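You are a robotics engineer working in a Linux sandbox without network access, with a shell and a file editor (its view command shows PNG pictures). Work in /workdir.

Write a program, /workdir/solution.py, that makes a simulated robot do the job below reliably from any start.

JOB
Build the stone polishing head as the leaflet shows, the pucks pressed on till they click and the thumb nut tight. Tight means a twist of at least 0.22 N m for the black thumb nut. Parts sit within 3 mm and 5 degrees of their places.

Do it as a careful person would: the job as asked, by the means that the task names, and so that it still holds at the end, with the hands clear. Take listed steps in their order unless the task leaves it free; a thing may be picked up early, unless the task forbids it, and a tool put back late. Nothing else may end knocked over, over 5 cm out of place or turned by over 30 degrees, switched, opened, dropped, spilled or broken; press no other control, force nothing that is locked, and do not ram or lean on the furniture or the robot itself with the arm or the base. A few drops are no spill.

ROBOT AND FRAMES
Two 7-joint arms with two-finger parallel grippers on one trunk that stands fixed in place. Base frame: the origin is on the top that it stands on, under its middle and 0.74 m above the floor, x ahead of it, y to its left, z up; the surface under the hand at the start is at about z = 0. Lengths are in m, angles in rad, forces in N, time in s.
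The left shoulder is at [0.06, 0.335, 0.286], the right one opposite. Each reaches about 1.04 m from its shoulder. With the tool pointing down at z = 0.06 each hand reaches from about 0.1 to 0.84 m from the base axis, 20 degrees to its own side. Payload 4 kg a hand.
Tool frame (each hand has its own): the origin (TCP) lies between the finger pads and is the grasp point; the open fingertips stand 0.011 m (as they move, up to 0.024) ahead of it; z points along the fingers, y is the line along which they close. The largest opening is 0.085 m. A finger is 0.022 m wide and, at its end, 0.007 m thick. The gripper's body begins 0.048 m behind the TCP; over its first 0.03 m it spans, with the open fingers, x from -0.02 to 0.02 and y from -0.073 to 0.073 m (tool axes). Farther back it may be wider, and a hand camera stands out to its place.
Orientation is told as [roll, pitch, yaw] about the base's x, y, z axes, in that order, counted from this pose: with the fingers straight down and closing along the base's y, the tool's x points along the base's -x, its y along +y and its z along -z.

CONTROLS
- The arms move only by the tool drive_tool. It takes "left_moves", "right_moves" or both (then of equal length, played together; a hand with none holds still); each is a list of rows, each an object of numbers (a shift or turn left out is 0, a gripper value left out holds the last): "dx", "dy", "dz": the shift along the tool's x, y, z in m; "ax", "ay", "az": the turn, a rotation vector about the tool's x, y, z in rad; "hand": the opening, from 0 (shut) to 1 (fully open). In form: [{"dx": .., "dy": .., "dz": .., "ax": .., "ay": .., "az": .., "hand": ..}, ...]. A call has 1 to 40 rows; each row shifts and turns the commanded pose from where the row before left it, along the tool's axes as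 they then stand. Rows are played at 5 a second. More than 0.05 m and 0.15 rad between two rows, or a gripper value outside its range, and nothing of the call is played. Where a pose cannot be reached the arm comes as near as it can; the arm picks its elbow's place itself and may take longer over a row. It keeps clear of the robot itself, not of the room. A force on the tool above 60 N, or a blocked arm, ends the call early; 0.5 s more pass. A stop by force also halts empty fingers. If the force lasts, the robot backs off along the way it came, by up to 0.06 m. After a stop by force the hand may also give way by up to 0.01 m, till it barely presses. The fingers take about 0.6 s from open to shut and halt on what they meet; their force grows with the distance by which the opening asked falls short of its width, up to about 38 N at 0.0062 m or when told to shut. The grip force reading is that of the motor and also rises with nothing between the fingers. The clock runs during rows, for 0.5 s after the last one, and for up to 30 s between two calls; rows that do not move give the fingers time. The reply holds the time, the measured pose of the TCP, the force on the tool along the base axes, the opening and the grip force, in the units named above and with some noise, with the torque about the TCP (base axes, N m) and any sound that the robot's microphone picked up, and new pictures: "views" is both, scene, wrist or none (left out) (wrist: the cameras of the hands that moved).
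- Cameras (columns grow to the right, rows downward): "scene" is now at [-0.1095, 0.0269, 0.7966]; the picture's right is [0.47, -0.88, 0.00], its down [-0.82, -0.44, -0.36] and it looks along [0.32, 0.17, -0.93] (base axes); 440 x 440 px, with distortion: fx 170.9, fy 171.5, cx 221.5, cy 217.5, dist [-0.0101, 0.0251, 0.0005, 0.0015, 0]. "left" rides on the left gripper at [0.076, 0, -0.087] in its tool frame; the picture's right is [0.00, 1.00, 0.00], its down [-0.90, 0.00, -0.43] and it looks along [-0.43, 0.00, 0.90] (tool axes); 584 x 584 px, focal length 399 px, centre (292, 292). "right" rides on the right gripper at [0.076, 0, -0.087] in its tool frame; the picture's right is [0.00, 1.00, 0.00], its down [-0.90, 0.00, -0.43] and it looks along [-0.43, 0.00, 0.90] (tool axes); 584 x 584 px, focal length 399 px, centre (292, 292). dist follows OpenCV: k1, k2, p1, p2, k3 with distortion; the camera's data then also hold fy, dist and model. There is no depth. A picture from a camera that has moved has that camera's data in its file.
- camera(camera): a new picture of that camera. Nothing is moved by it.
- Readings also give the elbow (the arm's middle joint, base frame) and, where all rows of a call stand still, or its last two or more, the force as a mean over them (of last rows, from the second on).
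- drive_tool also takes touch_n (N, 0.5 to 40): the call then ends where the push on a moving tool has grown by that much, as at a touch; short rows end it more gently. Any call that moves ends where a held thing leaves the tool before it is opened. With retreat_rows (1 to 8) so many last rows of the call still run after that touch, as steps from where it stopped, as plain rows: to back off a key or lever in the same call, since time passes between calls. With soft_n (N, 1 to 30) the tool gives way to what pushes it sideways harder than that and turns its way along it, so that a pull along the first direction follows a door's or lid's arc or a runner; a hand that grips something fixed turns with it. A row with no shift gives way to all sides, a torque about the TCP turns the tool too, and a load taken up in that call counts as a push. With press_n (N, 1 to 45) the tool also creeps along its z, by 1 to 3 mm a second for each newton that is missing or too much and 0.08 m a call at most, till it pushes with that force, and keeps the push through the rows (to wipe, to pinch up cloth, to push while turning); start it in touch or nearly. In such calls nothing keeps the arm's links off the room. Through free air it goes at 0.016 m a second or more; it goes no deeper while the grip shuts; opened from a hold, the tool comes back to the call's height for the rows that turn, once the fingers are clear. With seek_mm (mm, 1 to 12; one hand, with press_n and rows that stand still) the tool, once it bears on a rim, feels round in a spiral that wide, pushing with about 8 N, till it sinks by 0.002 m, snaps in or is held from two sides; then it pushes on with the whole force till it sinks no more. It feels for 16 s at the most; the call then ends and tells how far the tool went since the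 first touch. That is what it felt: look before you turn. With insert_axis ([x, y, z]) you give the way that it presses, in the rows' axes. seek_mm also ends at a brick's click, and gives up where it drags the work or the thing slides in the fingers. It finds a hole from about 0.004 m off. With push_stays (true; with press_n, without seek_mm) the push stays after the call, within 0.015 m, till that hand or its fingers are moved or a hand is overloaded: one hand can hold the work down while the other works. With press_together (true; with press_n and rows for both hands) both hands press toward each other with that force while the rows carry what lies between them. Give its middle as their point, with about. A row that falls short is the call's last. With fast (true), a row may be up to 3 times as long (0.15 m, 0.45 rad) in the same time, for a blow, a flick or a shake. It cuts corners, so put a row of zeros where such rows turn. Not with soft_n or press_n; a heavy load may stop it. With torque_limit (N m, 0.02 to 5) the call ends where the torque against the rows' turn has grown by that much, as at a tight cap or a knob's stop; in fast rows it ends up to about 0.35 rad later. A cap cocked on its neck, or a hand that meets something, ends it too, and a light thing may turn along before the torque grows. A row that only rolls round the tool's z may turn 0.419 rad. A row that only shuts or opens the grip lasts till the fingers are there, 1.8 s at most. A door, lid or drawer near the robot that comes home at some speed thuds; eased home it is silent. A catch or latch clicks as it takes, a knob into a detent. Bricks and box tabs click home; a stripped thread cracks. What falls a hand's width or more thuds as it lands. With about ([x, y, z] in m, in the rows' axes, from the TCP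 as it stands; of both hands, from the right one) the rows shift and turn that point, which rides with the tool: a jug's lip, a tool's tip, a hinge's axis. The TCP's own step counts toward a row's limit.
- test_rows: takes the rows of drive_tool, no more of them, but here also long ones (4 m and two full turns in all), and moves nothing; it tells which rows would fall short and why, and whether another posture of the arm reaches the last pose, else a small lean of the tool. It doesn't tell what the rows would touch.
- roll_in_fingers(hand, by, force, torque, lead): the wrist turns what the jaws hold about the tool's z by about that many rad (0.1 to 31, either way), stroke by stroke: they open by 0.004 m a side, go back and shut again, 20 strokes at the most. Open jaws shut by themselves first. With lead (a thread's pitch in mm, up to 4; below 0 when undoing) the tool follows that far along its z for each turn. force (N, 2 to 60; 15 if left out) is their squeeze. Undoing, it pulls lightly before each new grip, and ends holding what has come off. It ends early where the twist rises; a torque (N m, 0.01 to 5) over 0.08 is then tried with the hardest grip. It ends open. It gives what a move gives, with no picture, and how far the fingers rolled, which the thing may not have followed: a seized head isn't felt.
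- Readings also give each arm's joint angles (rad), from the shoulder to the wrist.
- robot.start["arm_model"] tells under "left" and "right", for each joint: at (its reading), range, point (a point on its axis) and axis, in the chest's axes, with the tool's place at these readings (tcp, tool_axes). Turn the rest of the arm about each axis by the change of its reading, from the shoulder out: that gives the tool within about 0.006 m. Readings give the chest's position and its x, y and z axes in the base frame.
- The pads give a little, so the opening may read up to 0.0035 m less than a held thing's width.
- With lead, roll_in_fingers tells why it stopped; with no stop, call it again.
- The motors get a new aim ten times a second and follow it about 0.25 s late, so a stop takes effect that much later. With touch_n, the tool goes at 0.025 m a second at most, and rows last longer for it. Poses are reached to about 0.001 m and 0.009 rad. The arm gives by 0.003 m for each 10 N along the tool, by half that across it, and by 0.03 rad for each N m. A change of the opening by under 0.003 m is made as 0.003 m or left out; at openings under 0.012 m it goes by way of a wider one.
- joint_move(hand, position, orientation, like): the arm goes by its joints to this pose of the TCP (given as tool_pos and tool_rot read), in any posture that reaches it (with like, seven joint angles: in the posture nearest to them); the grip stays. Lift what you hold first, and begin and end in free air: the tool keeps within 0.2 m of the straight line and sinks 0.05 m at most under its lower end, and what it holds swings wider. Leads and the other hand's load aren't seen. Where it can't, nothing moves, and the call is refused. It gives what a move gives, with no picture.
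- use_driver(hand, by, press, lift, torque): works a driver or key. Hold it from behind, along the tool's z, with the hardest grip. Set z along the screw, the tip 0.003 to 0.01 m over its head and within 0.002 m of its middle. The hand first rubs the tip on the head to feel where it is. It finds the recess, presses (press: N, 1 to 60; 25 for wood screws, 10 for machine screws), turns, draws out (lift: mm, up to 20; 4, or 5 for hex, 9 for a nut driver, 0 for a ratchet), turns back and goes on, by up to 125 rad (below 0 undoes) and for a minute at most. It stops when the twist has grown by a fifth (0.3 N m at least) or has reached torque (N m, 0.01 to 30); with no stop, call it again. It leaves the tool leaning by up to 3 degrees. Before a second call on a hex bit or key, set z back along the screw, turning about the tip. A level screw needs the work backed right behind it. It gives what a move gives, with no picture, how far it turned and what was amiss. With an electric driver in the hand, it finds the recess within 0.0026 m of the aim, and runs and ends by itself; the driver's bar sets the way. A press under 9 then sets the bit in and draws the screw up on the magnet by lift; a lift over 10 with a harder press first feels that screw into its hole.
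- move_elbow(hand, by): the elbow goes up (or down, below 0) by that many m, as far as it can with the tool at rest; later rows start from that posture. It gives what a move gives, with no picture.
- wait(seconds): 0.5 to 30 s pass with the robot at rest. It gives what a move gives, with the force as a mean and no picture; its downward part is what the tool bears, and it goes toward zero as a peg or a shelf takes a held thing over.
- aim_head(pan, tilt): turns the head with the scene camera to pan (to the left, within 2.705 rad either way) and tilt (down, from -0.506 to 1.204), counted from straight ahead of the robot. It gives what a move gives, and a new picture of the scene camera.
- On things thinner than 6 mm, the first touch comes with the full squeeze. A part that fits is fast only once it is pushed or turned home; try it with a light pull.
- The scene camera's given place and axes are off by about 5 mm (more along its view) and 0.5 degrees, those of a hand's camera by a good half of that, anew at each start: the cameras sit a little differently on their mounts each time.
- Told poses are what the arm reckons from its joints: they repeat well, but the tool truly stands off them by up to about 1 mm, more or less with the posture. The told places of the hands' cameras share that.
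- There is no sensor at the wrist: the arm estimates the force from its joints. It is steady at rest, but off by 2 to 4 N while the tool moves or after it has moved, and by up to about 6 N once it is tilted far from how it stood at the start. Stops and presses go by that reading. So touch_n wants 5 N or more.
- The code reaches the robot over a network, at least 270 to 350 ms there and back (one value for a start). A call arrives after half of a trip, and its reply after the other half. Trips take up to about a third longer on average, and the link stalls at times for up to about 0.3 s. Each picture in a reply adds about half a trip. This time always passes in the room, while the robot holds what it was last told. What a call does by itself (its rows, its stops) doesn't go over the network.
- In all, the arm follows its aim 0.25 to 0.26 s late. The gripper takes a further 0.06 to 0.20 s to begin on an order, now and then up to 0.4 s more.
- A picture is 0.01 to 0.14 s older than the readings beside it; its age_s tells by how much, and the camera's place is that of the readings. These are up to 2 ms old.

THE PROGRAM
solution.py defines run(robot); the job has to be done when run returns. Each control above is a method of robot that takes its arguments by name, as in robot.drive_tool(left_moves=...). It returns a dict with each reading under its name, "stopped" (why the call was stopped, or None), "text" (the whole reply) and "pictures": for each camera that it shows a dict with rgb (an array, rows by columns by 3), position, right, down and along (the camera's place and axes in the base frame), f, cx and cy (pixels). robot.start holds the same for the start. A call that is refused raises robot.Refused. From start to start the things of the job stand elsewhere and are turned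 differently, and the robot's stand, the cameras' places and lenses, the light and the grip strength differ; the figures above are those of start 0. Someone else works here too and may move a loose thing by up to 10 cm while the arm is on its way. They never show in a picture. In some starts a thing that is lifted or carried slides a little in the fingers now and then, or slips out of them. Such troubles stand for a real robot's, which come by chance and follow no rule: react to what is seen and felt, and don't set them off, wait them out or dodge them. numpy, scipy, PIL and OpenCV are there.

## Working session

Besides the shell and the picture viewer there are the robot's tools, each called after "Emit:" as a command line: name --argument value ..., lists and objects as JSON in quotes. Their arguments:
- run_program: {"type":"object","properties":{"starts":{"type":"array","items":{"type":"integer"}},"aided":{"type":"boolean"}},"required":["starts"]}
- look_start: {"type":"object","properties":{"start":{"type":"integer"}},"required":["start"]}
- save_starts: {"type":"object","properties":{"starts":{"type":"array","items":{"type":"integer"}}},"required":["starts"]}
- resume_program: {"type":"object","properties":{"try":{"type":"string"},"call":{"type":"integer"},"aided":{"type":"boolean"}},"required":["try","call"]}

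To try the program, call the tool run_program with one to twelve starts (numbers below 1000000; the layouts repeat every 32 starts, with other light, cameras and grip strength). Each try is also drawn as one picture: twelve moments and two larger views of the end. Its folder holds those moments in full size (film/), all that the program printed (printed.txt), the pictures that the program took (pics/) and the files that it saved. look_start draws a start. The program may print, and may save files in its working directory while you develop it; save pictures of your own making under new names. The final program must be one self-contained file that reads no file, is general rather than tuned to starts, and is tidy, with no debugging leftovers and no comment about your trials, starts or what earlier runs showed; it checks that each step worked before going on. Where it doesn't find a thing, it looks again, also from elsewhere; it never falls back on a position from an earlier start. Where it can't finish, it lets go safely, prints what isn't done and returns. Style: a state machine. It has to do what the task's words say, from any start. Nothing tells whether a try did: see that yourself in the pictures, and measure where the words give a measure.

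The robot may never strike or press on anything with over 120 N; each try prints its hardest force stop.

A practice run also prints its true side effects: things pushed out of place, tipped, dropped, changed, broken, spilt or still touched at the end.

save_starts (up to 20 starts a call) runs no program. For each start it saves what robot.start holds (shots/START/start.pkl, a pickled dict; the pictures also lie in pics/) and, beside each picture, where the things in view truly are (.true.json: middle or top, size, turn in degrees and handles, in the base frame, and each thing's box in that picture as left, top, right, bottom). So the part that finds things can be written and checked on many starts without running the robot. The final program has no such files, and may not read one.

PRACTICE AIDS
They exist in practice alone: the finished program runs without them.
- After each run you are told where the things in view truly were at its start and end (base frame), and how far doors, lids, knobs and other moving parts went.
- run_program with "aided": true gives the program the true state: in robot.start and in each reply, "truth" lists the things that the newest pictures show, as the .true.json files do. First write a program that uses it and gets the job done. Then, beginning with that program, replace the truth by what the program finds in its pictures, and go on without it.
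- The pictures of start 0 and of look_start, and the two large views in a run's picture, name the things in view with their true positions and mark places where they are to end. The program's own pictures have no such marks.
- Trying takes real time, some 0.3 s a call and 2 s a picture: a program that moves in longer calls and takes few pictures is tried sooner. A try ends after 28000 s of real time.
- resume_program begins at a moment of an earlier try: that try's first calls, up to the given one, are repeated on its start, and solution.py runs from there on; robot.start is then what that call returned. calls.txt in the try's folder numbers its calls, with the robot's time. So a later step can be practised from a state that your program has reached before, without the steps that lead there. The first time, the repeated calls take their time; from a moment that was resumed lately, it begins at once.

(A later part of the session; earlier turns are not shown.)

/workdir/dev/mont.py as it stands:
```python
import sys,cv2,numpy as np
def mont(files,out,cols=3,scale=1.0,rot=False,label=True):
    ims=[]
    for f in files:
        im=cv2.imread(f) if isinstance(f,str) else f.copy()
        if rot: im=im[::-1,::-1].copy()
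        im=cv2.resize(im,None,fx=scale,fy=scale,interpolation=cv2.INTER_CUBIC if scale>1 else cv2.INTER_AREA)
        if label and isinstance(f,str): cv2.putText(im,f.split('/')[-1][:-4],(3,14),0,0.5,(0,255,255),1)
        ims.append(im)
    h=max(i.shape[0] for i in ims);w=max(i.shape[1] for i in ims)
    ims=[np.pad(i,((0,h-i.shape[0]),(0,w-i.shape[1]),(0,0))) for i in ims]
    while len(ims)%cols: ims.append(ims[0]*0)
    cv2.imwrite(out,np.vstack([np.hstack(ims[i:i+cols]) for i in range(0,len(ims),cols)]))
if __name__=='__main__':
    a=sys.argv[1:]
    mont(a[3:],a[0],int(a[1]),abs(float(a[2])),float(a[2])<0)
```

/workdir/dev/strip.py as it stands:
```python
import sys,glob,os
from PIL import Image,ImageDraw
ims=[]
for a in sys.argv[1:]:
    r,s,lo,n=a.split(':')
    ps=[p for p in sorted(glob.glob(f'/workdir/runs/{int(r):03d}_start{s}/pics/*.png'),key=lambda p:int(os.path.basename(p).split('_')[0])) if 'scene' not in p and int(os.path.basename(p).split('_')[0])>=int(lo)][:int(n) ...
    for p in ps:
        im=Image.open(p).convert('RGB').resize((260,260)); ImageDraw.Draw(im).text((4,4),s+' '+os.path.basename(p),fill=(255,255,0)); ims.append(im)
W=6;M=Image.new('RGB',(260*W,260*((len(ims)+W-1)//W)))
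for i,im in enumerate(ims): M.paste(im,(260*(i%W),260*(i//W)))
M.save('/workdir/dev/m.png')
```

View /workdir/dev/m.png

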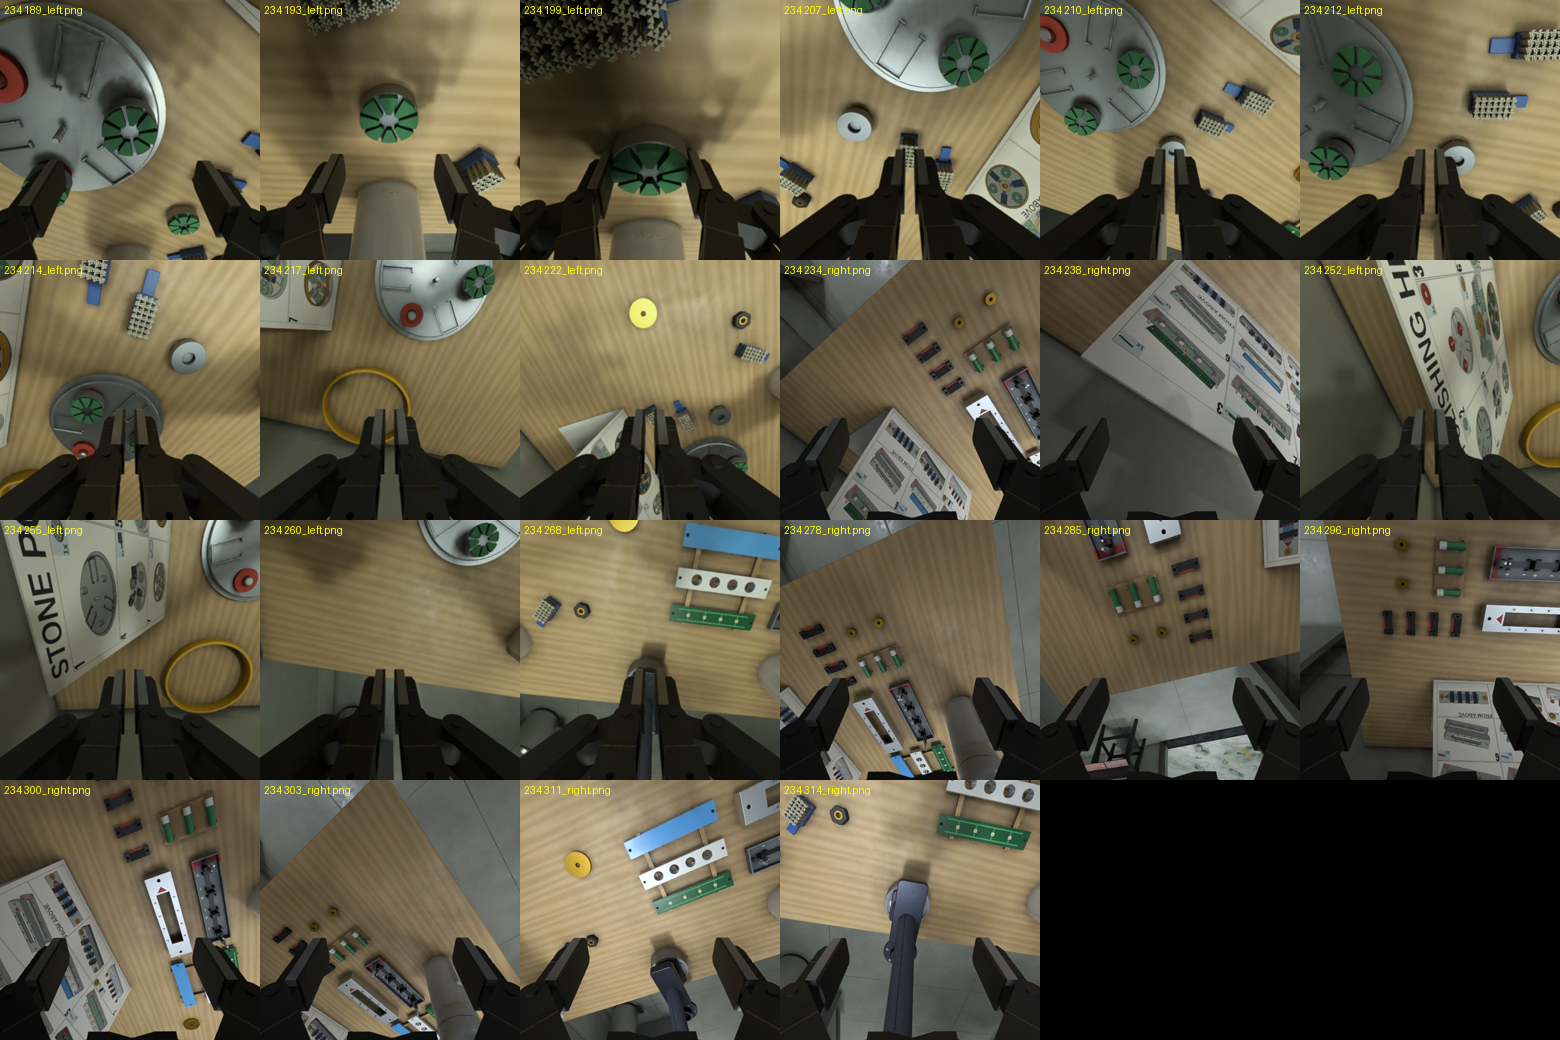

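```bash
cd /workdir && python3 - <<'E'
from PIL import Image
ims=[Image.open(f'runs/031_start234/pics/{n}_left.png').convert('RGB') for n in (207,212,214,222)]
M=Image.new('RGB',(1168,1168))
for i,im in enumerate(ims): M.paste(im,(584*(i%2),584*(i//2)))
M.save('dev/m.png')
E
cat src/c_arm.py; cat dev/clumsy.py; cat dev/harness.py; cat dev/build.py
```

```text
# ---------------------------------------------------------------------- arms

UPPER_ARM, FOREARM, HAND_LENGTH, LINK_RADIUS = 0.4208, 0.3143, 0.3095, 0.05
ROW_SHIFT, ROW_TURN = 0.045, 0.14
ABOVE_ALL = 0.3  # From this height on the tool clears the leaflets.
FINGERS_DOWN = np.diag([-1.0, 1.0, -1.0])


class Setback(Exception):
    """A step did not work; the state machine recovers from it."""


def tool_axes(poses):
    heading, tilt = np.moveaxis(np.asarray(poses, float)[..., 3:], -1, 0)
    cos, sin = np.cos(heading), np.sin(heading)
    x = np.stack([cos * np.cos(tilt), sin * np.cos(tilt), -np.sin(tilt)], axis=-1)
    y = np.stack([sin, -cos, np.zeros_like(heading)], axis=-1)
    return np.stack([x, y, np.cross(x, y)], axis=-1)


def pose_place(poses):
    return make_place(poses[..., :3], tool_axes(poses))


def place_pose(places):
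    """The nearest poses to these places; the line along which the fingers close is level in a pose."""
    heading, tilt = wrap(bearing(places[..., :3, 1]) + TURN / 4), np.arctan2(-places[..., 2, 0], -places[..., 2, 2])
    return np.concatenate([places[..., :3, 3], np.stack([heading, tilt], axis=-1)], axis=-1)


def raised(poses, height):
    return poses + np.array([0, 0, height, 0, 0])


def difference(start, end):
    """The shift and the rotation vector, in the axes of start, that lead to end."""
    step = inverse(start) @ end
    return np.r_[step[:3, 3], Rotation.from_matrix(step[:3, :3]).as_rotvec()]


def corner_angle(side, other_side, opposite):
    return np.arccos(np.clip((side ** 2 + other_side ** 2 - opposite ** 2) / (2 * side * other_side), -1, 1))


class Body:
    """The link to the robot, with its newest readings."""

    def __init__(self, robot):
        self.robot, self.readings = robot, dict(robot.start)
        self.clicked = False  # set when a click is heard
        self.blocks = 0  # how often an arm has run into something
        self.arms = [Arm(self, 'left'), Arm(self, 'right')]

    def call(self, control, **arguments):
        try:
            reply = getattr(self.robot, control)(**arguments)
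        except self.robot.Refused as refusal:
            raise Setback(f'{control} was refused: {refusal}') from refusal
        self.readings.update(reply)
        self.blocks += 'blocked' in (reply.get('stopped') or '')
        self.clicked |= any('heard' in line and ('snap' in line or 'click' in line)
                            for line in reply['text'].splitlines())
        return reply

    def mask(self, view, readings, owner=None):
        """Takes the arms out of what a view counts as clear, but for the forearm and hand that carry the camera."""
        for arm in self.arms:
            axes = Rotation.from_euler('xyz', readings[f'{arm.name}_tool_rot']).as_matrix() @ FINGERS_DOWN
            tip = np.array(readings[f'{arm.name}_tool_pos'])
            chain = [arm.shoulder * [1, 1, 0.12], arm.shoulder, readings[f'{arm.name}_elbow'],
                     tip - HAND_LENGTH * axes[:, 2], tip]
            for start, end in list(zip(chain, chain[1:]))[:2 if arm is owner else 4]:
                view.cover(np.linspace(start, end, 14), LINK_RADIUS)
        return view

    def look_round(self):
        """Views of the head's camera to all sides."""
        pictures = [self.call('aim_head', pan=pan, tilt=1.05)['pictures']['scene'] for pan in (-2.2, -1.1, 2.2, 1.1, 0)]
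        tone = wood_tone(pictures)
        return [self.mask(View(picture, tone), self.readings) for picture in pictures]


class Arm:
    """One arm with its hand and camera."""

    def __init__(self, body, name):
        self.body, self.name, self.side = body, name, 1 if name == 'left' else -1
        joints = body.readings['arm_model'][name]['point']
        self.shoulder = np.add(body.readings['chest position'], [*joints[0][:2], joints[1][2]])
        self.tone = None
        self.mount = np.zeros(6)
        self.calibrated = False

    def reading(self, name):
        return self.body.readings[f'{self.name}_{name}']

    @property
    def place(self):
        axes = Rotation.from_euler('xyz', self.reading('tool_rot')).as_matrix() @ FINGERS_DOWN
        return make_place(self.reading('tool_pos'), axes)

    @property
    def pose(self):
        return place_pose(self.place)

    @property
    def opening(self):
        return self.reading('grip_width')

    @property
    def wrist(self):
        return apply(self.place, np.array([0, 0, -HAND_LENGTH]))

    # What poses would be like.

    def posture(self, poses):
        """The joint angles (n x 7) that give these poses with the elbow straight up, and the wrists."""
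        axes = tool_axes(poses)
        wrists = poses[:, :3] - HAND_LENGTH * axes[..., 2] - self.shoulder
        span, azimuth = length(wrists), bearing(wrists)
        lean = np.arccos(wrists[:, 2] / span) - corner_angle(UPPER_ARM, span, FOREARM)
        bend = np.pi - corner_angle(UPPER_ARM, FOREARM, span)
        rest = Rotation.from_euler('ZY', np.c_[azimuth, lean + bend]).inv().as_matrix() @ axes
        joints = np.c_[-azimuth, lean, 0 * lean, bend, bearing(rest[:, :2, 2]), np.arccos(rest[:, 2, 2].clip(-1, 1)),
                       np.arctan2(-rest[:, 2, 1], rest[:, 2, 0])]
        joints[:, ::2] *= self.side
        return joints, wrists

    def strain(self, poses):
        """How awkward the poses are for the joints; infinite where they are out of reach."""
        joints, wrists = self.posture(poses)
        swing, _, _, _, roll, pitch, twist = abs(joints.T)
        span = length(wrists)
        possible = ((span > 0.248) & (span < 0.726) & (length(wrists[:, :2]) > 0.17)
                    & (swing < 2.9) & (roll < 1.4) & (pitch < 1.98) & (twist < 2.7))
        strain = (0.06 * twist ** 2 + 2 * excess(twist, 2.2) + 2 * excess(0.3, pitch) + excess(roll, 0.6)
                  + excess(swing, 2.2) + 20 * excess(span, 0.69) + 20 * excess(0.26, span))
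        strain += 10 * excess(0.1, joints[:, 1])  # With the upper arm upright the elbow strays to the side.
        return np.where(possible, strain, np.inf)

    def costs(self, poses, points, relief):
        """Strain plus the risk that the links, or these points of the tool frame, touch something."""
        flat = poses.reshape(-1, 5)
        costs = self.strain(flat) if len(flat) else np.zeros(0)
        reached = flat[np.isfinite(costs)]
        if len(reached):
            joints, wrists = self.posture(reached)
            azimuth, lean = bearing(wrists), joints[:, 1]
            elbows = UPPER_ARM * np.c_[direction(azimuth) * np.sin(lean)[:, None], np.cos(lean)]
            across = np.c_[direction(azimuth + TURN / 4), 0 * lean]
            links = [self.shoulder + elbows + share * (wrists - elbows) + side * LINK_RADIUS * across
                     for share in np.linspace(0, 1, 8) for side in (-1, 0, 1)]
            links = np.stack(links, axis=1) - [0, 0, LINK_RADIUS]
            swung = self.shoulder + np.stack([elbows + side * 0.13 * across for side in (-1, 1)], axis=1)
            hands = reached[:, None, :3] + points @ tool_axes(reached).transpose(0, 2, 1)
            backed = (lean < 0) & (relief.beyond(self.shoulder + elbows) > -0.11)  # The elbow leans back to a wall.
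            costs[np.isfinite(costs)] += np.where(backed, np.inf, 0) + (
                relief.risk(np.hstack([hands, links])) + relief.overhang(np.hstack([hands[:, ::5], links, swung]))
                + sum(arm.crowding(hands if arm is self else np.hstack([hands, links])) for arm in self.body.arms))
        return costs.reshape(poses.shape[:-1])

    def crowding(self, points):
        """For each set of points, the risk of meeting this arm's shoulder."""
        gaps = np.where(points[..., 2] > 0.21, length(points[..., :2] - self.shoulder[:2]), 1).min(axis=-1)
        return np.where(gaps < 0.084, np.inf, 30 * excess(0.105, gaps))

    def around(self, azimuth, radius, height, twist=0.0, tilt=0.0):
        """The pose whose wrist lies in that direction from the shoulder, that far out and that high."""
        pose = np.r_[self.shoulder[:2] + radius * direction(azimuth), height, azimuth - twist, tilt]
        pose[:3] += HAND_LENGTH * tool_axes(pose)[:, 2]
        return pose

    # Moves.

    def rows(self, places, pace=ROW_SHIFT, spin=ROW_TURN):
        """Rows that lead from where the tool is through these places."""
        rows, start = [], self.place
        for end in places:
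            step = difference(start, end)
            count = int(max(length(step[:3]) / pace, length(step[3:]) / spin)) + 1
            stations = [start @ offset(step * k / count) for k in range(count + 1)]
            rows += [dict(zip(('dx', 'dy', 'dz', 'ax', 'ay', 'az'), difference(*pair).tolist()))
                     for pair in zip(stations, stations[1:])]
            start = end
        return rows

    def play(self, rows, **options):
        reply = self.body.call('drive_tool', **{f'{self.name}_moves': rows}, **options)
        if 'out of reach' in reply['text']:
            raise Setback(f'the {self.name} arm fell short')
        return reply

    def move(self, *places, pace=ROW_SHIFT, **options):
        """Moves through free air and comes to rest."""
        reply = self.play(self.rows(places, pace) + [{}], **options)
        if reply['stopped']:
            raise Setback(reply['stopped'])

    def rise(self, height):
        self.move(level(z=height) @ self.place, pace=0.015)

    def follow(self, legs):
        """Moves along a route, and keeps the elbow from swinging out."""
        if legs is None:
            raise Setback(f'no clear way for the {self.name} hand')
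        for leg in legs:
            if min(self.pose[2], leg[:, 2].min()) > ABOVE_ALL:
                for hop in np.array_split(leg, len(leg) // 6 + 1):
                    self.jump(hop[-1])
            else:
                self.move(*[pose_place(pose) for pose in leg])
                self.raise_elbow()

    def raise_elbow(self):
        """Brings an elbow that has swung out to the side back up, with the hand staying where it is."""
        across = direction(bearing(self.wrist - self.shoulder) + TURN / 4)
        if abs((self.reading('elbow') - self.shoulder)[:2] @ across) > 0.05:
            self.body.call('move_elbow', hand=self.name, by=0.2)
            if self.pose[2] > ABOVE_ALL:
                self.jump(self.pose)

    def jump(self, pose):
        """Goes by the joints to a pose high over the table, with the elbow straight up."""
        orientation = Rotation.from_matrix(tool_axes(pose) @ FINGERS_DOWN).as_euler('xyz')
        self.body.call('joint_move', hand=self.name, position=pose[:3].tolist(), orientation=orientation.tolist(),
                       like=self.posture(pose[None])[0][0].tolist())

    def lower(self, depth, force=8.0, pace=0.004):
        """Goes straight down till the push on the tool has grown by that force.  Tells if it has."""
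        rows = self.rows([level(z=-depth) @ self.place], max(pace, depth / 36))
        return bool(self.play(rows + [{}], touch_n=force)['stopped'])

    def seek(self, force):
        """From a touch, feels round for the way in, and pushes straight down till the load bears again."""
        self.play([{}] * 3, press_n=force, seek_mm=3, insert_axis=(-self.place[2, :3]).tolist())

    def press(self, force):
        """From a touch, pushes down till it clicks, gives way or bears that force, and eases off again."""
        floor, most = self.place[2, 3] - 0.004, self.reading('ft_force')[2] + force
        down, up = (self.rows([level(z=step) @ self.place]) for step in (-0.003, 0.003))
        for count in range(1, 14):
            stopped = self.play(down + [{}] * 2)['stopped']
            if stopped or self.body.clicked or self.reading('ft_force')[2] > most or self.place[2, 3] < floor:
                break
        self.play(up * (1 if stopped else count) + [{}])

    def swing(self, centre, angle, end=None, **options):
        """Turns the tool about the vertical through a point, while it drifts to the place `end`."""
        def arc(start, share):
            return level(*centre, 0, angle * share) @ level(*-centre) @ start

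        drift = np.zeros(6) if end is None else difference(self.place, arc(end, -1))
        shares = np.linspace(0, 1, int(abs(angle) / 0.13) + 2)[1:]
        places = [arc(self.place @ offset(drift * share), share) for share in shares]
        return self.play(self.rows(places) + [{}], **options)

    def grip(self, opening):
        self.play([{'hand': min(opening / FULL_OPENING, 1.0)}])

    def pause(self):
        self.play([{}] * 3)

    # Pictures.

    def picture(self):
        """A picture of the hand's camera, taken at rest, with the readings that belong to it."""
        return self.play([{}], views='wrist')['pictures'][self.name], dict(self.body.readings)

    def view(self, picture, readings):
        """The view of a picture, without the pixels that the robot itself may cover."""
        view = View(picture, self.tone, self.mount)
        tool = view.told @ inverse(CAMERA)
        fingers = finger_pieces(readings[f'{self.name}_grip_width'])
        view.clear = view.without(tool, fingers, 4 if self.calibrated else 16)
        return self.body.mask(view, readings, self)

    def look(self):
        return self.view(*self.picture())
_done=set(); _carry=Job.carry; _RNG=[]
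CHANCE={'cushion ring':.4,'puck':.5,'brush block':.6,'washer':1,'thumb nut':1,'splash ring':1}
def carry(self):
    if not _RNG: _RNG.append(np.random.default_rng(int(abs(SPY.start['left_tool_pos'][0]+SPY.start['right_tool_pos'][1])*1e4)))
    key=id(self.plan.step); fresh=key not in _done; _done.add(key)
    if self.plan.step is None or not fresh or _RNG[0].random()>CHANCE[self.kind.name]: return _carry(self)
    self.arm.rise(0.02)
    poses=np.vstack(self.planner.carriage(self.plan,self.arm.pose,self.held))
    rows=self.arm.rows([pose_place(p) for p in poses]); at=self.arm.place; d=[]
    for r in rows:
        at=at@offset([r[k] for k in('dx','dy','dz','ax','ay','az')]); d.append(length((at@self.held)[:2,3]-self.table.disc[:2,3]))
    k=int(_RNG[0].choice(np.flatnonzero(np.array(d)<0.115+self.kind.radius)))
    rows=rows[:k+2]; rows[k]['hand']=(self.kind.width+0.012)/FULL_OPENING
    self.arm.play(rows[-39:]+[{}]); self.arm.grip(0)
    _EV.append(('setback',len(SPY._log),'carry','DROP'))
    raise Setback('DROP %s %.3f'%(self.kind.name,d[k]))
Job.carry=carry
_give=Job.give_up
def give_up(self):
    k=self.todo[0].kind; print('GIVE UP',k.name)
    if self.held is not None or k in (RING,SPLASH): return _give(self)
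    self.table.mount({**self.table.mounted,self.todo[0]:self.todo[0].site}); self.studied=[]; Job.review=lambda s,v:None; self.setbacks=0; self.viewpoints=[]; self.lost_at=None
    return self.choose
Job.give_up=give_up
MOST_SETBACKS=5
import pickle as _pickle, time as _time, traceback as _tb
_plain_run=run
_EV=[]
class _Spy:
    def __init__(s,robot):
        s._r=robot; s.start=robot.start; s.Refused=robot.Refused; s._log=[]; s._keep('start',{},robot.start)
    def _keep(s,name,kw,r):
        c={k:v for k,v in r.items() if k!='pictures'}
        c['pictures']={n:{k:v for k,v in p.items() if k!='rgb'} for n,p in (r.get('pictures') or {}).items()}
        s._log.append((name,kw,c))
    def __getattr__(s,name):
        f=getattr(s._r,name)
        def g(**kw):
            r=f(**kw); s._keep(name,kw,r); return r
        return g
def _snap(job):
    t=job.table; p=job.plan
    return dict(arm=job.arm and job.arm.name, held=job.held, disc=t.disc, things=[(x.kind.name,x.place,x.worth) for x in t.things],
        leaflets=t.leaflets, outline=t.outline, mounts={a.name:a.mount for a in t.arms}, tones={a.name:a.tone for a in t.arms},
        todo=[[i for i,y in enumerate(STEPS) if y is x][0] for x in job.todo],
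        plan=p and dict(cost=p.cost,arm=p.arm.name,kind=p.thing.kind.name,place=p.thing.place,hold=p.hold,pick=p.pick,put=p.put,
                        step=None if p.step is None else [i for i,y in enumerate(STEPS) if y is p.step][0]))
def _trace(name):
    f=getattr(Job,name)
    def g(self):
        _EV.append(('state',len(SPY._log),name,_snap(self)))
        try: return f(self)
        except Setback as e:
            _EV.append(('setback',len(SPY._log),name,str(e))); raise
    g.__name__=name; setattr(Job,name,g)
_src=[n for n in Job.__dict__]
for _n in _src[_src.index('survey'):]:
    if callable(Job.__dict__[_n]) and not _n.startswith('_'): _trace(_n)
_fit=fit
def fit(view,shape,place,span,sigma,clear=None):
    r=_fit(view,shape,place,span,sigma,clear)
    import sys as _s
    _EV.append(('fit',len(SPY._log),_s._getframe(1).f_code.co_name,(r.share,difference(place,r.place)))); return r
def run(robot):
    global SPY
    SPY=spy=_Spy(robot); t=_time.process_time()
    try: _plain_run(spy)
    except Exception: print(_tb.format_exc()[-1200:])
    finally:
        _pickle.dump(spy._log,open('log.pkl','wb')); _pickle.dump(_EV,open('ev.pkl','wb'))
        print('calls',len(spy._log),'pics',sum(len(c['pictures']) for _,_,c in spy._log),'cpu %.0f'%(_time.process_time()-t))
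import sys,glob
txt=''.join(open(f).read() for f in sorted(glob.glob('/workdir/src/*.py')))
for extra in sys.argv[1:]: txt+='\n\n'+open(f'/workdir/dev/{extra}.py').read()
open('/workdir/solution.py','w').write(txt); compile(txt,'solution.py','exec'); print(txt.count('\n'),'lines')
```

View /workdir/dev/m.png

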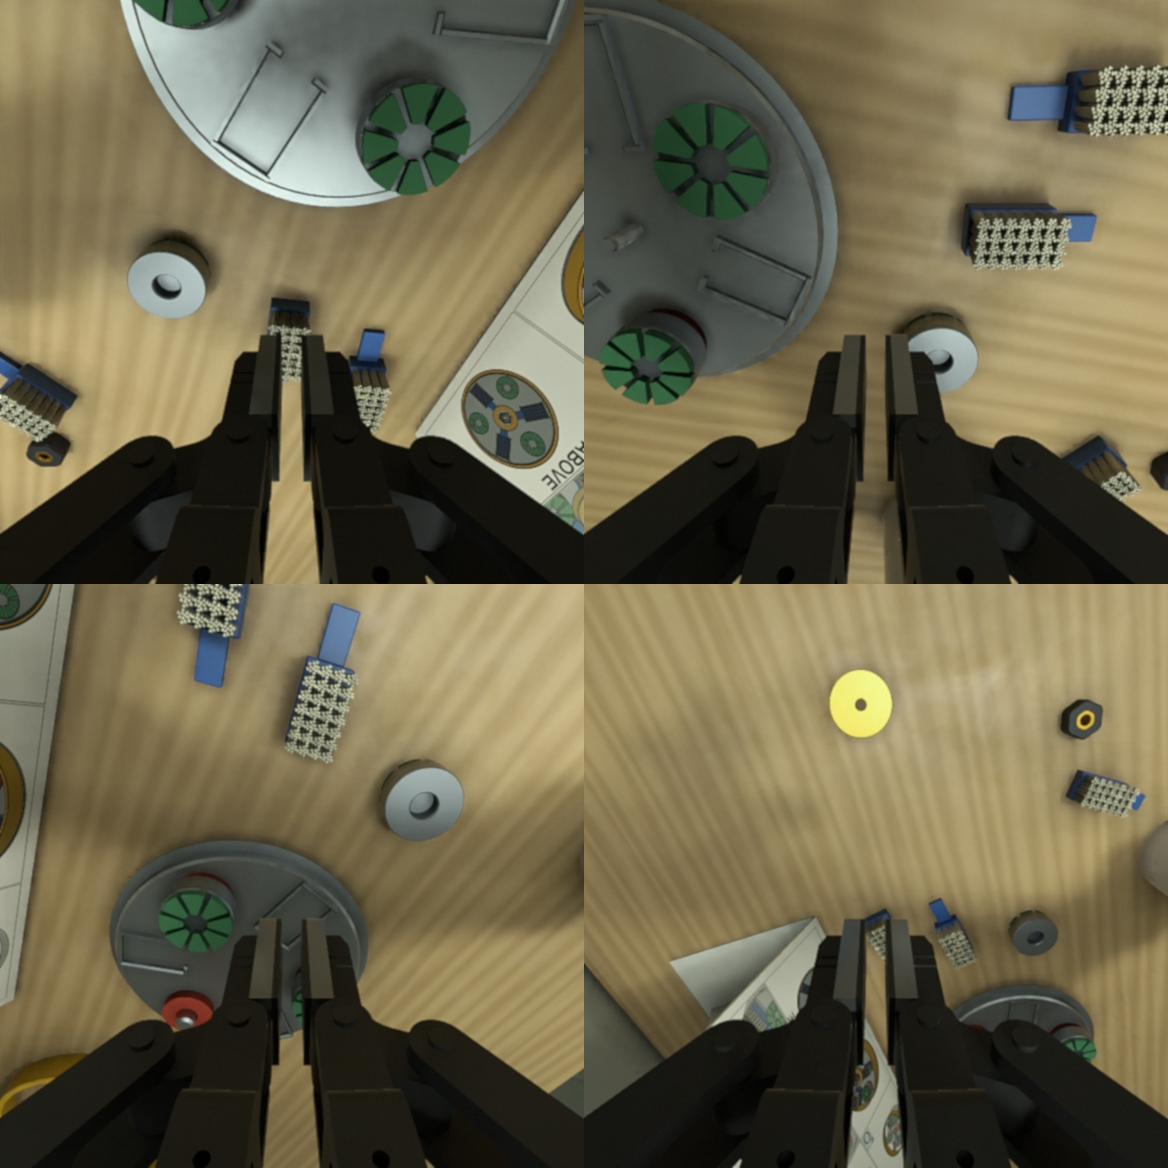

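```bash
cd /workdir && grep -H "GIVE UP\|Not done" runs/*/printed.txt | cut -c1-150; echo; grep -h "DROP" runs/*/printed.txt | sed 's/ [0-9.]*$//' | sort | uniq -c; grep -H "left the tool" runs/*/printed.txt | cut -c1-70; cat dev/drops.py dev/lib.py dev/t_astray.py
```

```text
runs/009_start18/printed.txt:Not done: cushion ring, cushion ring, cushion ring, puck, puck, puck, brush block, brush block, brush block, washer, thum
runs/010_start18/printed.txt:Not done: cushion ring, cushion ring, puck, puck, puck, brush block, brush block, brush block, washer, thumb nut, splash 
runs/011_start0/printed.txt:Not done: splash ring
runs/011_start18/printed.txt:Not done: splash ring
runs/014_start0/printed.txt:Not done: cushion ring, puck, puck, puck, brush block, brush block, brush block, washer, thumb nut, splash ring
runs/014_start11/printed.txt:Not done: cushion ring, puck, puck, puck, brush block, brush block, brush block, washer, thumb nut, splash ring
runs/014_start2/printed.txt:Not done: splash ring
runs/016_start11/printed.txt:Not done: cushion ring, cushion ring, puck, puck, puck, brush block, brush block, brush block, washer, thumb nut, splash 
runs/016_start21/printed.txt:Not done: puck, brush block, brush block, brush block, washer, thumb nut, splash ring
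runs/016_start28/printed.txt:Not done: cushion ring, cushion ring, cushion ring, puck, puck, puck, brush block, brush block, brush block, washer, thum
runs/016_start6/printed.txt:Not done: brush block, washer, thumb nut, splash ring
runs/017_start15/printed.txt:GIVE UP thumb nut
runs/017_start20/printed.txt:GIVE UP brush block
runs/017_start20/printed.txt:GIVE UP splash ring
runs/017_start20/printed.txt:Not done: splash ring
runs/017_start29/printed.txt:GIVE UP puck
runs/017_start29/printed.txt:GIVE UP brush block
runs/017_start29/printed.txt:GIVE UP brush block
runs/017_start29/printed.txt:GIVE UP washer
runs/017_start29/printed.txt:Not done: washer, thumb nut, splash ring
runs/017_start8/printed.txt:GIVE UP brush block
runs/017_start8/printed.txt:GIVE UP washer
runs/017_start8/printed.txt:GIVE UP thumb nut
runs/017_start8/printed.txt:Not done: thumb nut, splash ring
runs/018_start33/printed.txt:Not done: splash ring
runs/018_start37/printed.txt:Not done: splash ring
runs/018_start43/printed.txt:Not done: splash ring
runs/018_start58/printed.txt:Not done: splash ring
runs/018_start60/printed.txt:Not done: splash ring
runs/020_start51/printed.txt:Not done: cushion ring, puck, puck, puck, brush block, brush block, brush block, washer, thumb nut, splash ring
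runs/025_start182/printed.txt:Not done: thumb nut, splash ring
runs/027_start182/printed.txt:Not done: thumb nut, splash ring
runs/031_start234/printed.txt:Not done: puck, brush block, brush block, brush block, washer, thumb nut, splash ring

      4 carry: DROP brush block
      6 carry: DROP cushion ring
      6 carry: DROP puck
      2 carry: DROP splash ring
      3 carry: DROP thumb nut
      4 carry: DROP washer
runs/014_start2/printed.txt:carry: stopped in row 2 (left hand): the h
runs/014_start27/printed.txt:carry: stopped in row 5 (right hand): the
runs/016_start28/printed.txt:align: stopped in row 3 (left hand): the 
runs/017_start20/printed.txt:carry: stopped in row 6 (left hand): the 
runs/017_start8/printed.txt:carry: stopped in row 11 (left hand): the 
runs/020_start41/printed.txt:carry: stopped in row 3 (right hand): the
runs/020_start41/printed.txt:carry: stopped in row 5 (left hand): the 
runs/020_start51/printed.txt:carry: stopped in row 8 (left hand): the 
runs/020_start92/printed.txt:carry: stopped in row 3 (left hand): the 
runs/020_start92/printed.txt:carry: stopped in row 5 (left hand): the 
runs/020_start92/printed.txt:align: stopped in row 7 (left hand): the 
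runs/021_start32/printed.txt:carry: stopped in row 3 (right hand): the
runs/021_start35/printed.txt:carry: stopped in row 5 (right hand): the
runs/021_start35/printed.txt:carry: stopped in row 3 (left hand): the 
runs/021_start35/printed.txt:carry: stopped in row 6 (left hand): the 
runs/021_start35/printed.txt:carry: stopped in row 7 (right hand): the
runs/021_start48/printed.txt:carry: stopped in row 12 (left hand): the
runs/021_start48/printed.txt:carry: stopped in row 11 (right hand): th
runs/022_start52/printed.txt:carry: stopped in row 9 (left hand): the 
runs/022_start54/printed.txt:approach: stopped in row 3 (right hand): 
runs/023_start50/printed.txt:carry: stopped in row 3 (left hand): the 
runs/024_start134/printed.txt:carry: stopped in row 4 (right hand): th
runs/024_start134/printed.txt:carry: stopped in row 5 (right hand): th
runs/024_start134/printed.txt:carry: stopped in row 3 (left hand): the
runs/024_start134/printed.txt:carry: stopped in row 3 (left hand): the
runs/024_start139/printed.txt:carry: stopped in row 8 (left hand): the
runs/024_start139/printed.txt:carry: stopped in row 3 (left hand): the
runs/024_start149/printed.txt:carry: stopped in row 13 (left hand): th
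runs/024_start151/printed.txt:carry: stopped in row 3 (left hand): the
runs/025_start160/printed.txt:carry: stopped in row 4 (left hand): the
runs/025_start160/printed.txt:carry: stopped in row 3 (left hand): the
runs/025_start168/printed.txt:carry: stopped in row 3 (right hand): th
runs/025_start168/printed.txt:carry: stopped in row 3 (right hand): th
runs/025_start168/printed.txt:carry: stopped in row 9 (right hand): th
runs/025_start168/printed.txt:carry: stopped in row 5 (right hand): th
runs/025_start188/printed.txt:carry: stopped in row 9 (left hand): the
runs/025_start188/printed.txt:carry: stopped in row 3 (left hand): the
runs/025_start188/printed.txt:carry: stopped in row 3 (left hand): the
runs/025_start188/printed.txt:carry: stopped in row 4 (left hand): the
runs/029_start199/printed.txt:carry: stopped in row 10 (left hand): th
runs/030_start239/printed.txt:carry: stopped in row 3 (left hand): the
runs/030_start240/printed.txt:carry: stopped in row 7 (right hand): th
runs/030_start244/printed.txt:carry: stopped in row 4 (left hand): the
runs/030_start249/printed.txt:carry: stopped in row 3 (left hand): the
runs/031_start233/printed.txt:carry: stopped in row 12 (left hand): th
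runs/031_start234/printed.txt:carry: stopped in row 5 (left hand): the
from lib import *
def cases(run):
    L=load(run);E=events(run);ST=[e for e in E if e[0]=='state']; out=[]
    for j,e in enumerate(ST):
        if e[2]=='retrieve':
            end=ST[j+1][1] if j+1<len(ST) else len(L); idx=pics(L,e[1],end)
            out.append((e[1],idx,ST[j+1] if j+1<len(ST) else e,S.STEPS[e[3]['todo'][0]].kind,e[3]))
    return L,E,out
if __name__=='__main__':
  ims=[]
  for run in sys.argv[1:]:
    L,E,C=cases(run)
    for n,idx,nxt,kind,d in C:
        if not idx: print(run,n,kind.name,'no views'); continue
        T=[(p,t) for i in idx for k,p,t in true_places(L[i][2]) if k is kind]
        sites=[d['disc']@S.STEPS[k].site for k in range(12) if k not in d['todo']]
        T=[(p,t) for p,t in T if all(S.length(p[:3,3]-s[:3,3])>0.004 for s in sites)]
        tcp=tool(L[n-1][2],d['arm'])[:3,3]; T.sort(key=lambda x:S.length(x[0][:2,3]-d['disc'][:2,3]))
        p,t=T[0] if T else (S.level(*tcp[:2]),-1)
        print(run,n,kind.name,len(idx),'views ->',nxt[2],'true',p[:3,3].round(3),'tilt',t,'r %.3f'%S.length(p[:2,3]-d['disc'][:2,3]))
        v=view_at(L,E,idx[-1]); items=[(kind.shape,nxt[3]['plan']['place'])] if nxt[2]=='salvage' else []
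        im=draw(v,items,1.0 if kind is not S.SPLASH else 0.45,(p[:3,3]+[0,0,0.01],200 if kind is not S.SPLASH else 444),mask=False); cv2.putText(im,f'{run} {n} {nxt[2][:4]}',(3,14),0,0.5,(0,255,255),1); ims.append(cv2.resize(im,(200,200)))
  mont(ims,'m.png',7)
import glob,sys,types,pickle,json
import numpy as np,cv2
S=types.ModuleType('S')
for f in sorted(glob.glob('/workdir/src/*.py')): exec(compile(open(f).read(),f,'exec'),S.__dict__)
sys.path.insert(0,'/workdir/dev')
from mont import mont
np.set_printoptions(suppress=True,precision=4,linewidth=170)
def tool(r,h): return S.make_place(r[h+'_tool_pos'],S.Rotation.from_euler('xyz',r[h+'_tool_rot']).as_matrix()@np.diag([-1.,1,-1]))
def mkview(p,r,h,tone=None,mount=np.zeros(6),margin=14):
    v=S.View(p,S.wood_tone([p]) if tone is None else tone,mount)
    if h!='scene': v.clear=v.without(tool(r,h),S.finger_pieces(r[h+'_grip_width']),margin)
    return v
def draw(v,items,scale=1.0,crop=None,mask=True,gamma=0.75):
    im=(255*(v.rgb[...,::-1]/255)**gamma).astype('u1').copy()
    if mask: im[cv2.morphologyEx(v.clear.astype('u1'),cv2.MORPH_GRADIENT,np.ones((2,2)))>0]=(255,0,255)
    im=cv2.resize(im,None,fx=scale,fy=scale,interpolation=cv2.INTER_CUBIC)
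    for k,(sh,pl) in enumerate(items):
        e=S.Edges(v,sh,pl)
        for u in v.project(S.apply(pl,e.points)): cv2.circle(im,tuple(np.round(((u+.5)*scale-.5)*16).astype(int)),int(9*scale**.5),[(0,255,255),(255,255,0),(0,0,255)][k%3],-1,cv2.LINE_AA,shift=4)
    if crop is not None:
        c=v.project(crop[0]);im=cv2.getRectSubPix(im,(int(crop[1]*scale),)*2,(float(c[0]*scale),float(c[1]*scale)))
    return im[::-1,::-1].copy()
NAMES={'red cushion ring':'RING','green polishing puck':'PUCK','blue brush block':'BRUSH','brass clamp washer':'WASHER','black thumb nut':'NUT','yellow splash ring':'SPLASH','drive disc':'DISC'}
def truth(things):
    out=[]
    for t in things:
        if t['name'] in NAMES:
            k=getattr(S,NAMES[t['name']]);y=np.radians(t['yaw']);pl=S.level(*t['centre'][:2],t['foot_top_z'][0],y)
            if k is S.BRUSH: pl=pl@S.level(0.0135)
            if k is S.DISC: pl=pl@S.level(yaw=np.pi/2)
            out.append((k,pl))
    return out
def rdir(run):
    a,_,b=str(run).partition(':'); return glob.glob(f'/workdir/runs/{int(a):03d}_start{b or "*"}')[0]
def load(run):
    d=rdir(run); log=pickle.load(open(d+'/log.pkl','rb'))
    files={h:sorted(glob.glob(d+f'/pics/*_{h}.png')) for h in ('left','right','scene')}; n={h:0 for h in files}; cur={}; out=[]
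    for name,kw,c in log:
        for h,p in c['pictures'].items():
            p['file']=files[h][n[h]] if n[h]<len(files[h]) else None; n[h]+=1
        cur={**cur,**c}; out.append((name,kw,cur))
    return out
def pic(r,h):
    p=dict(r['pictures'][h]); p['rgb']=cv2.imread(p['file'])[...,::-1].copy(); return p
def events(run):
    return pickle.load(open(rdir(run)+'/ev.pkl','rb'))
KIND={k.name:k for k in (S.DISC,)+S.PARTS}
def tr(r):
    t=r.get('truth') or []
    return t['things'] if isinstance(t,dict) else t
def snap_at(E,n):
    return [e for e in E if e[0]=='state' and e[1]<=n][-1][3]
def view_at(L,E,i,mount=None,tone=None):
    """the view of the call with index i (0-based in the log)"""
    r=L[i][2]; h=list(r['pictures'])[0]; later=[e[3] for e in E if e[0]=='state' and e[3]['tones'][h] is not None]
    d=snap_at(E,i); m=d['mounts'][h] if mount is None else mount
    return mkview(pic(r,h),r,h,later[0]['tones'][h] if later else None,m,4 if np.any(m) else 16)
def pics(L,a=1,b=10**6): return [i for i in range(a,min(b,len(L))) if L[i][2]['pictures']]
def true_places(r):
    """(kind, place, tilt_deg) for the truth of one reply; the tilt's direction is unknown"""
    out=[]
    for t in tr(r):
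        if t['name'] in NAMES:
            k=getattr(S,NAMES[t['name']]); H={'RING':10,'PUCK':22,'BRUSH':34,'WASHER':9,'NUT':16,'SPLASH':28,'DISC':43}[NAMES[t['name']]]/1000
            pl=S.level(*t['centre'][:2],(t['foot_top_z'][0]+t['foot_top_z'][1])/2-H/2,np.radians(t['yaw']))
            if k is S.BRUSH: pl=pl@S.level(0.0135)
            if k is S.DISC: pl=pl@S.level(yaw=np.pi/2)
            out.append((k,pl,t['tilt']))
    return out
def rebuild(run,n):
    """Body, Table, Planner as they stood at call n of a run (the wood map is rebuilt from its pictures)"""
    L=load(run);E=events(run);d=snap_at(E,n)
    class R: start=L[0][2]
    b=S.Body(R); b.readings=dict(L[min(n,len(L))-1][2]); tb=S.Table(b.arms); ST=[e for e in E if e[0]=='state']
    for a in b.arms: a.tone=d['tones'][a.name]; a.mount=d['mounts'][a.name]; a.calibrated=bool(np.any(a.mount))
    for i in pics(L,1,n):
        st=[e for e in ST if e[1]<=i][-1][2]
        if st in('survey','search','approach'):
            r=L[i][2];h=list(r['pictures'])[0];a=b.arms[h=='right']; p=pic(r,h); tb.map_colours(b.mask(S.View(p,S.wood_tone([p])),r) if h=='scene' else a.view(p,r))
    tb.outline=d['outline'];tb.leaflets=d['leaflets'];tb.disc=d['disc'];tb.things=[S.Thing(KIND[k],p,w) for k,p,w in d['things']]
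    tb.mount({st:st.site for k,st in enumerate(S.STEPS) if k not in d['todo']})
    return b,tb,S.Planner(tb),d
from drops import *
from multiprocessing import Pool
import time,os
def one(job):
    run,c=job; L,E,C=cases(run); n,idx,nxt,kind,d=C[c]
    views=[view_at(L,E,i) for i in idx]
    T=[(p,t) for i in idx for k,p,t in true_places(L[i][2]) if k is kind]
    sites=[d['disc']@S.STEPS[k].site for k in range(12) if k not in d['todo']]
    T=[(p,t) for p,t in T if all(S.length(p[:3,3]-s[:3,3])>0.004 for s in sites)]; T.sort(key=lambda x:S.length(x[0][:2,3]-d['disc'][:2,3])); p,t=T[0]
    b,tb,P,_=rebuild(run,nxt[1]); tb.things=[x for x in tb.things]
    t0=time.time(); point=tool(L[n-1][2],d['arm'])[:3,3] if kind is not S.SPLASH else p[:3,3]
    got=[]; of=S.find_astray
    S.find_astray=lambda *a: got.append(of(*a)) or got[-1]; S.print=lambda *a: None
    tb.astray(views,kind,point); S.find_astray=of; share,place=got[0]; dt=time.time()-t0
    H={'cushion ring':10,'puck':22,'brush block':34,'washer':9,'thumb nut':16,'splash ring':28}[kind.name]/2000
    mid=np.array([-0.0135*(kind is S.BRUSH),0,H]); err=(S.apply(place,mid)-S.apply(p,mid))*1000
    txt=f'{run} {n} {kind.name[:6]} share {share:.2f} err {err.round(1)} tilt {np.degrees(np.arccos(place[2,2])):.0f}/{t} {dt:.0f}s'
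    if os.environ.get('PLAN'):
        t0=time.time(); pl=P.rescue(S.Thing(kind,place,1.0),b.arms[d['arm']=='right'])
        txt+=' NO PLAN' if pl is None else ' plan %s c%.1f play %.0f hold %s askew %.2f'%(pl.arm.name,pl.cost,pl.play*1000,pl.hold.round(3),abs(S.tool_axes(pl.pick)[:,1]@place[:3,2]))
        txt+=' %.0fs'%(time.time()-t0)
    v=views[-1]; im=draw(v,[(kind.shape,place)],1.0 if kind is not S.SPLASH else 0.45,(p[:3,3]+[0,0,0.01],200 if kind is not S.SPLASH else 444),mask=False); cv2.putText(im,f'{run} {n}',(3,14),0,0.5,(0,255,255),1)
    return txt,cv2.resize(im,(200,200))
if __name__=='__main__':
    only=os.environ.get('KIND','')
    jobs=[(run,c) for run in sys.argv[1:] for c,x in enumerate(cases(run)[2]) if len(x[1])>=3 and only in x[3].name]
    with Pool(2) as p: R=p.map(one,jobs,1)
    for t,_ in R: print(t)
    mont([i for _,i in R],'m.png',7)
```

```bash
cd /workdir && ls runs/031_start230/pics | grep png | grep -v scene | tr '\n' ' '
```

```text
000_left.png 000_right.png 006_right.png 009_right.png 012_right.png 014_right.png 016_left.png 019_left.png 021_left.png 024_left.png 038_left.png 041_left.png 043_left.png 046_left.png 051_left.png 058_left.png 063_left.png 065_left.png 071_left.png 080_right.png 082_right.png 086_right.png 092_right.png 099_right.png 103_right.png 106_right.png 113_right.png 125_left.png 132_left.png 139_left.png 141_left.png 147_left.png 152_left.png 158_left.png 163_left.png 165_left.png 176_left.png 181_left.png 186_left.png 190_left.png 193_left.png 202_left.png 212_right.png 218_right.png 222_right.png 224_right.png 236_right.png 240_right.png 258_left.png 262_left.png 264_left.png 266_left.png 268_left.png 273_left.png 278_left.png 295_right.png 300_right.png 307_right.png 309_right.png 311_right.png 313_right.png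 319_right.png 322_right.png 344_left.png 349_left.png 357_left.png 359_left.png 365_left.png 371_left.png 377_left.png 398_right.png 403_right.png 409_right.png 411_right.png 418_right.png 421_right.png 430_left.png 435_left.png 440_left.png 442_left.png 448_left.png 455_left.png 460_left.png 465_left.png 467_left.png 472_left.png 478_left.png 483_left.png 488_left.png 490_left.png 734_left.png 739_left.png 744_left.png 749_left.png 752_left.png 754_left.png 769_left.png 774_left.png 778_left.png 780_left.png 787_left.png 
```

```bash
cd /workdir && python3 dev/strip.py 31:230:295:24
```

```text
(no output)
```

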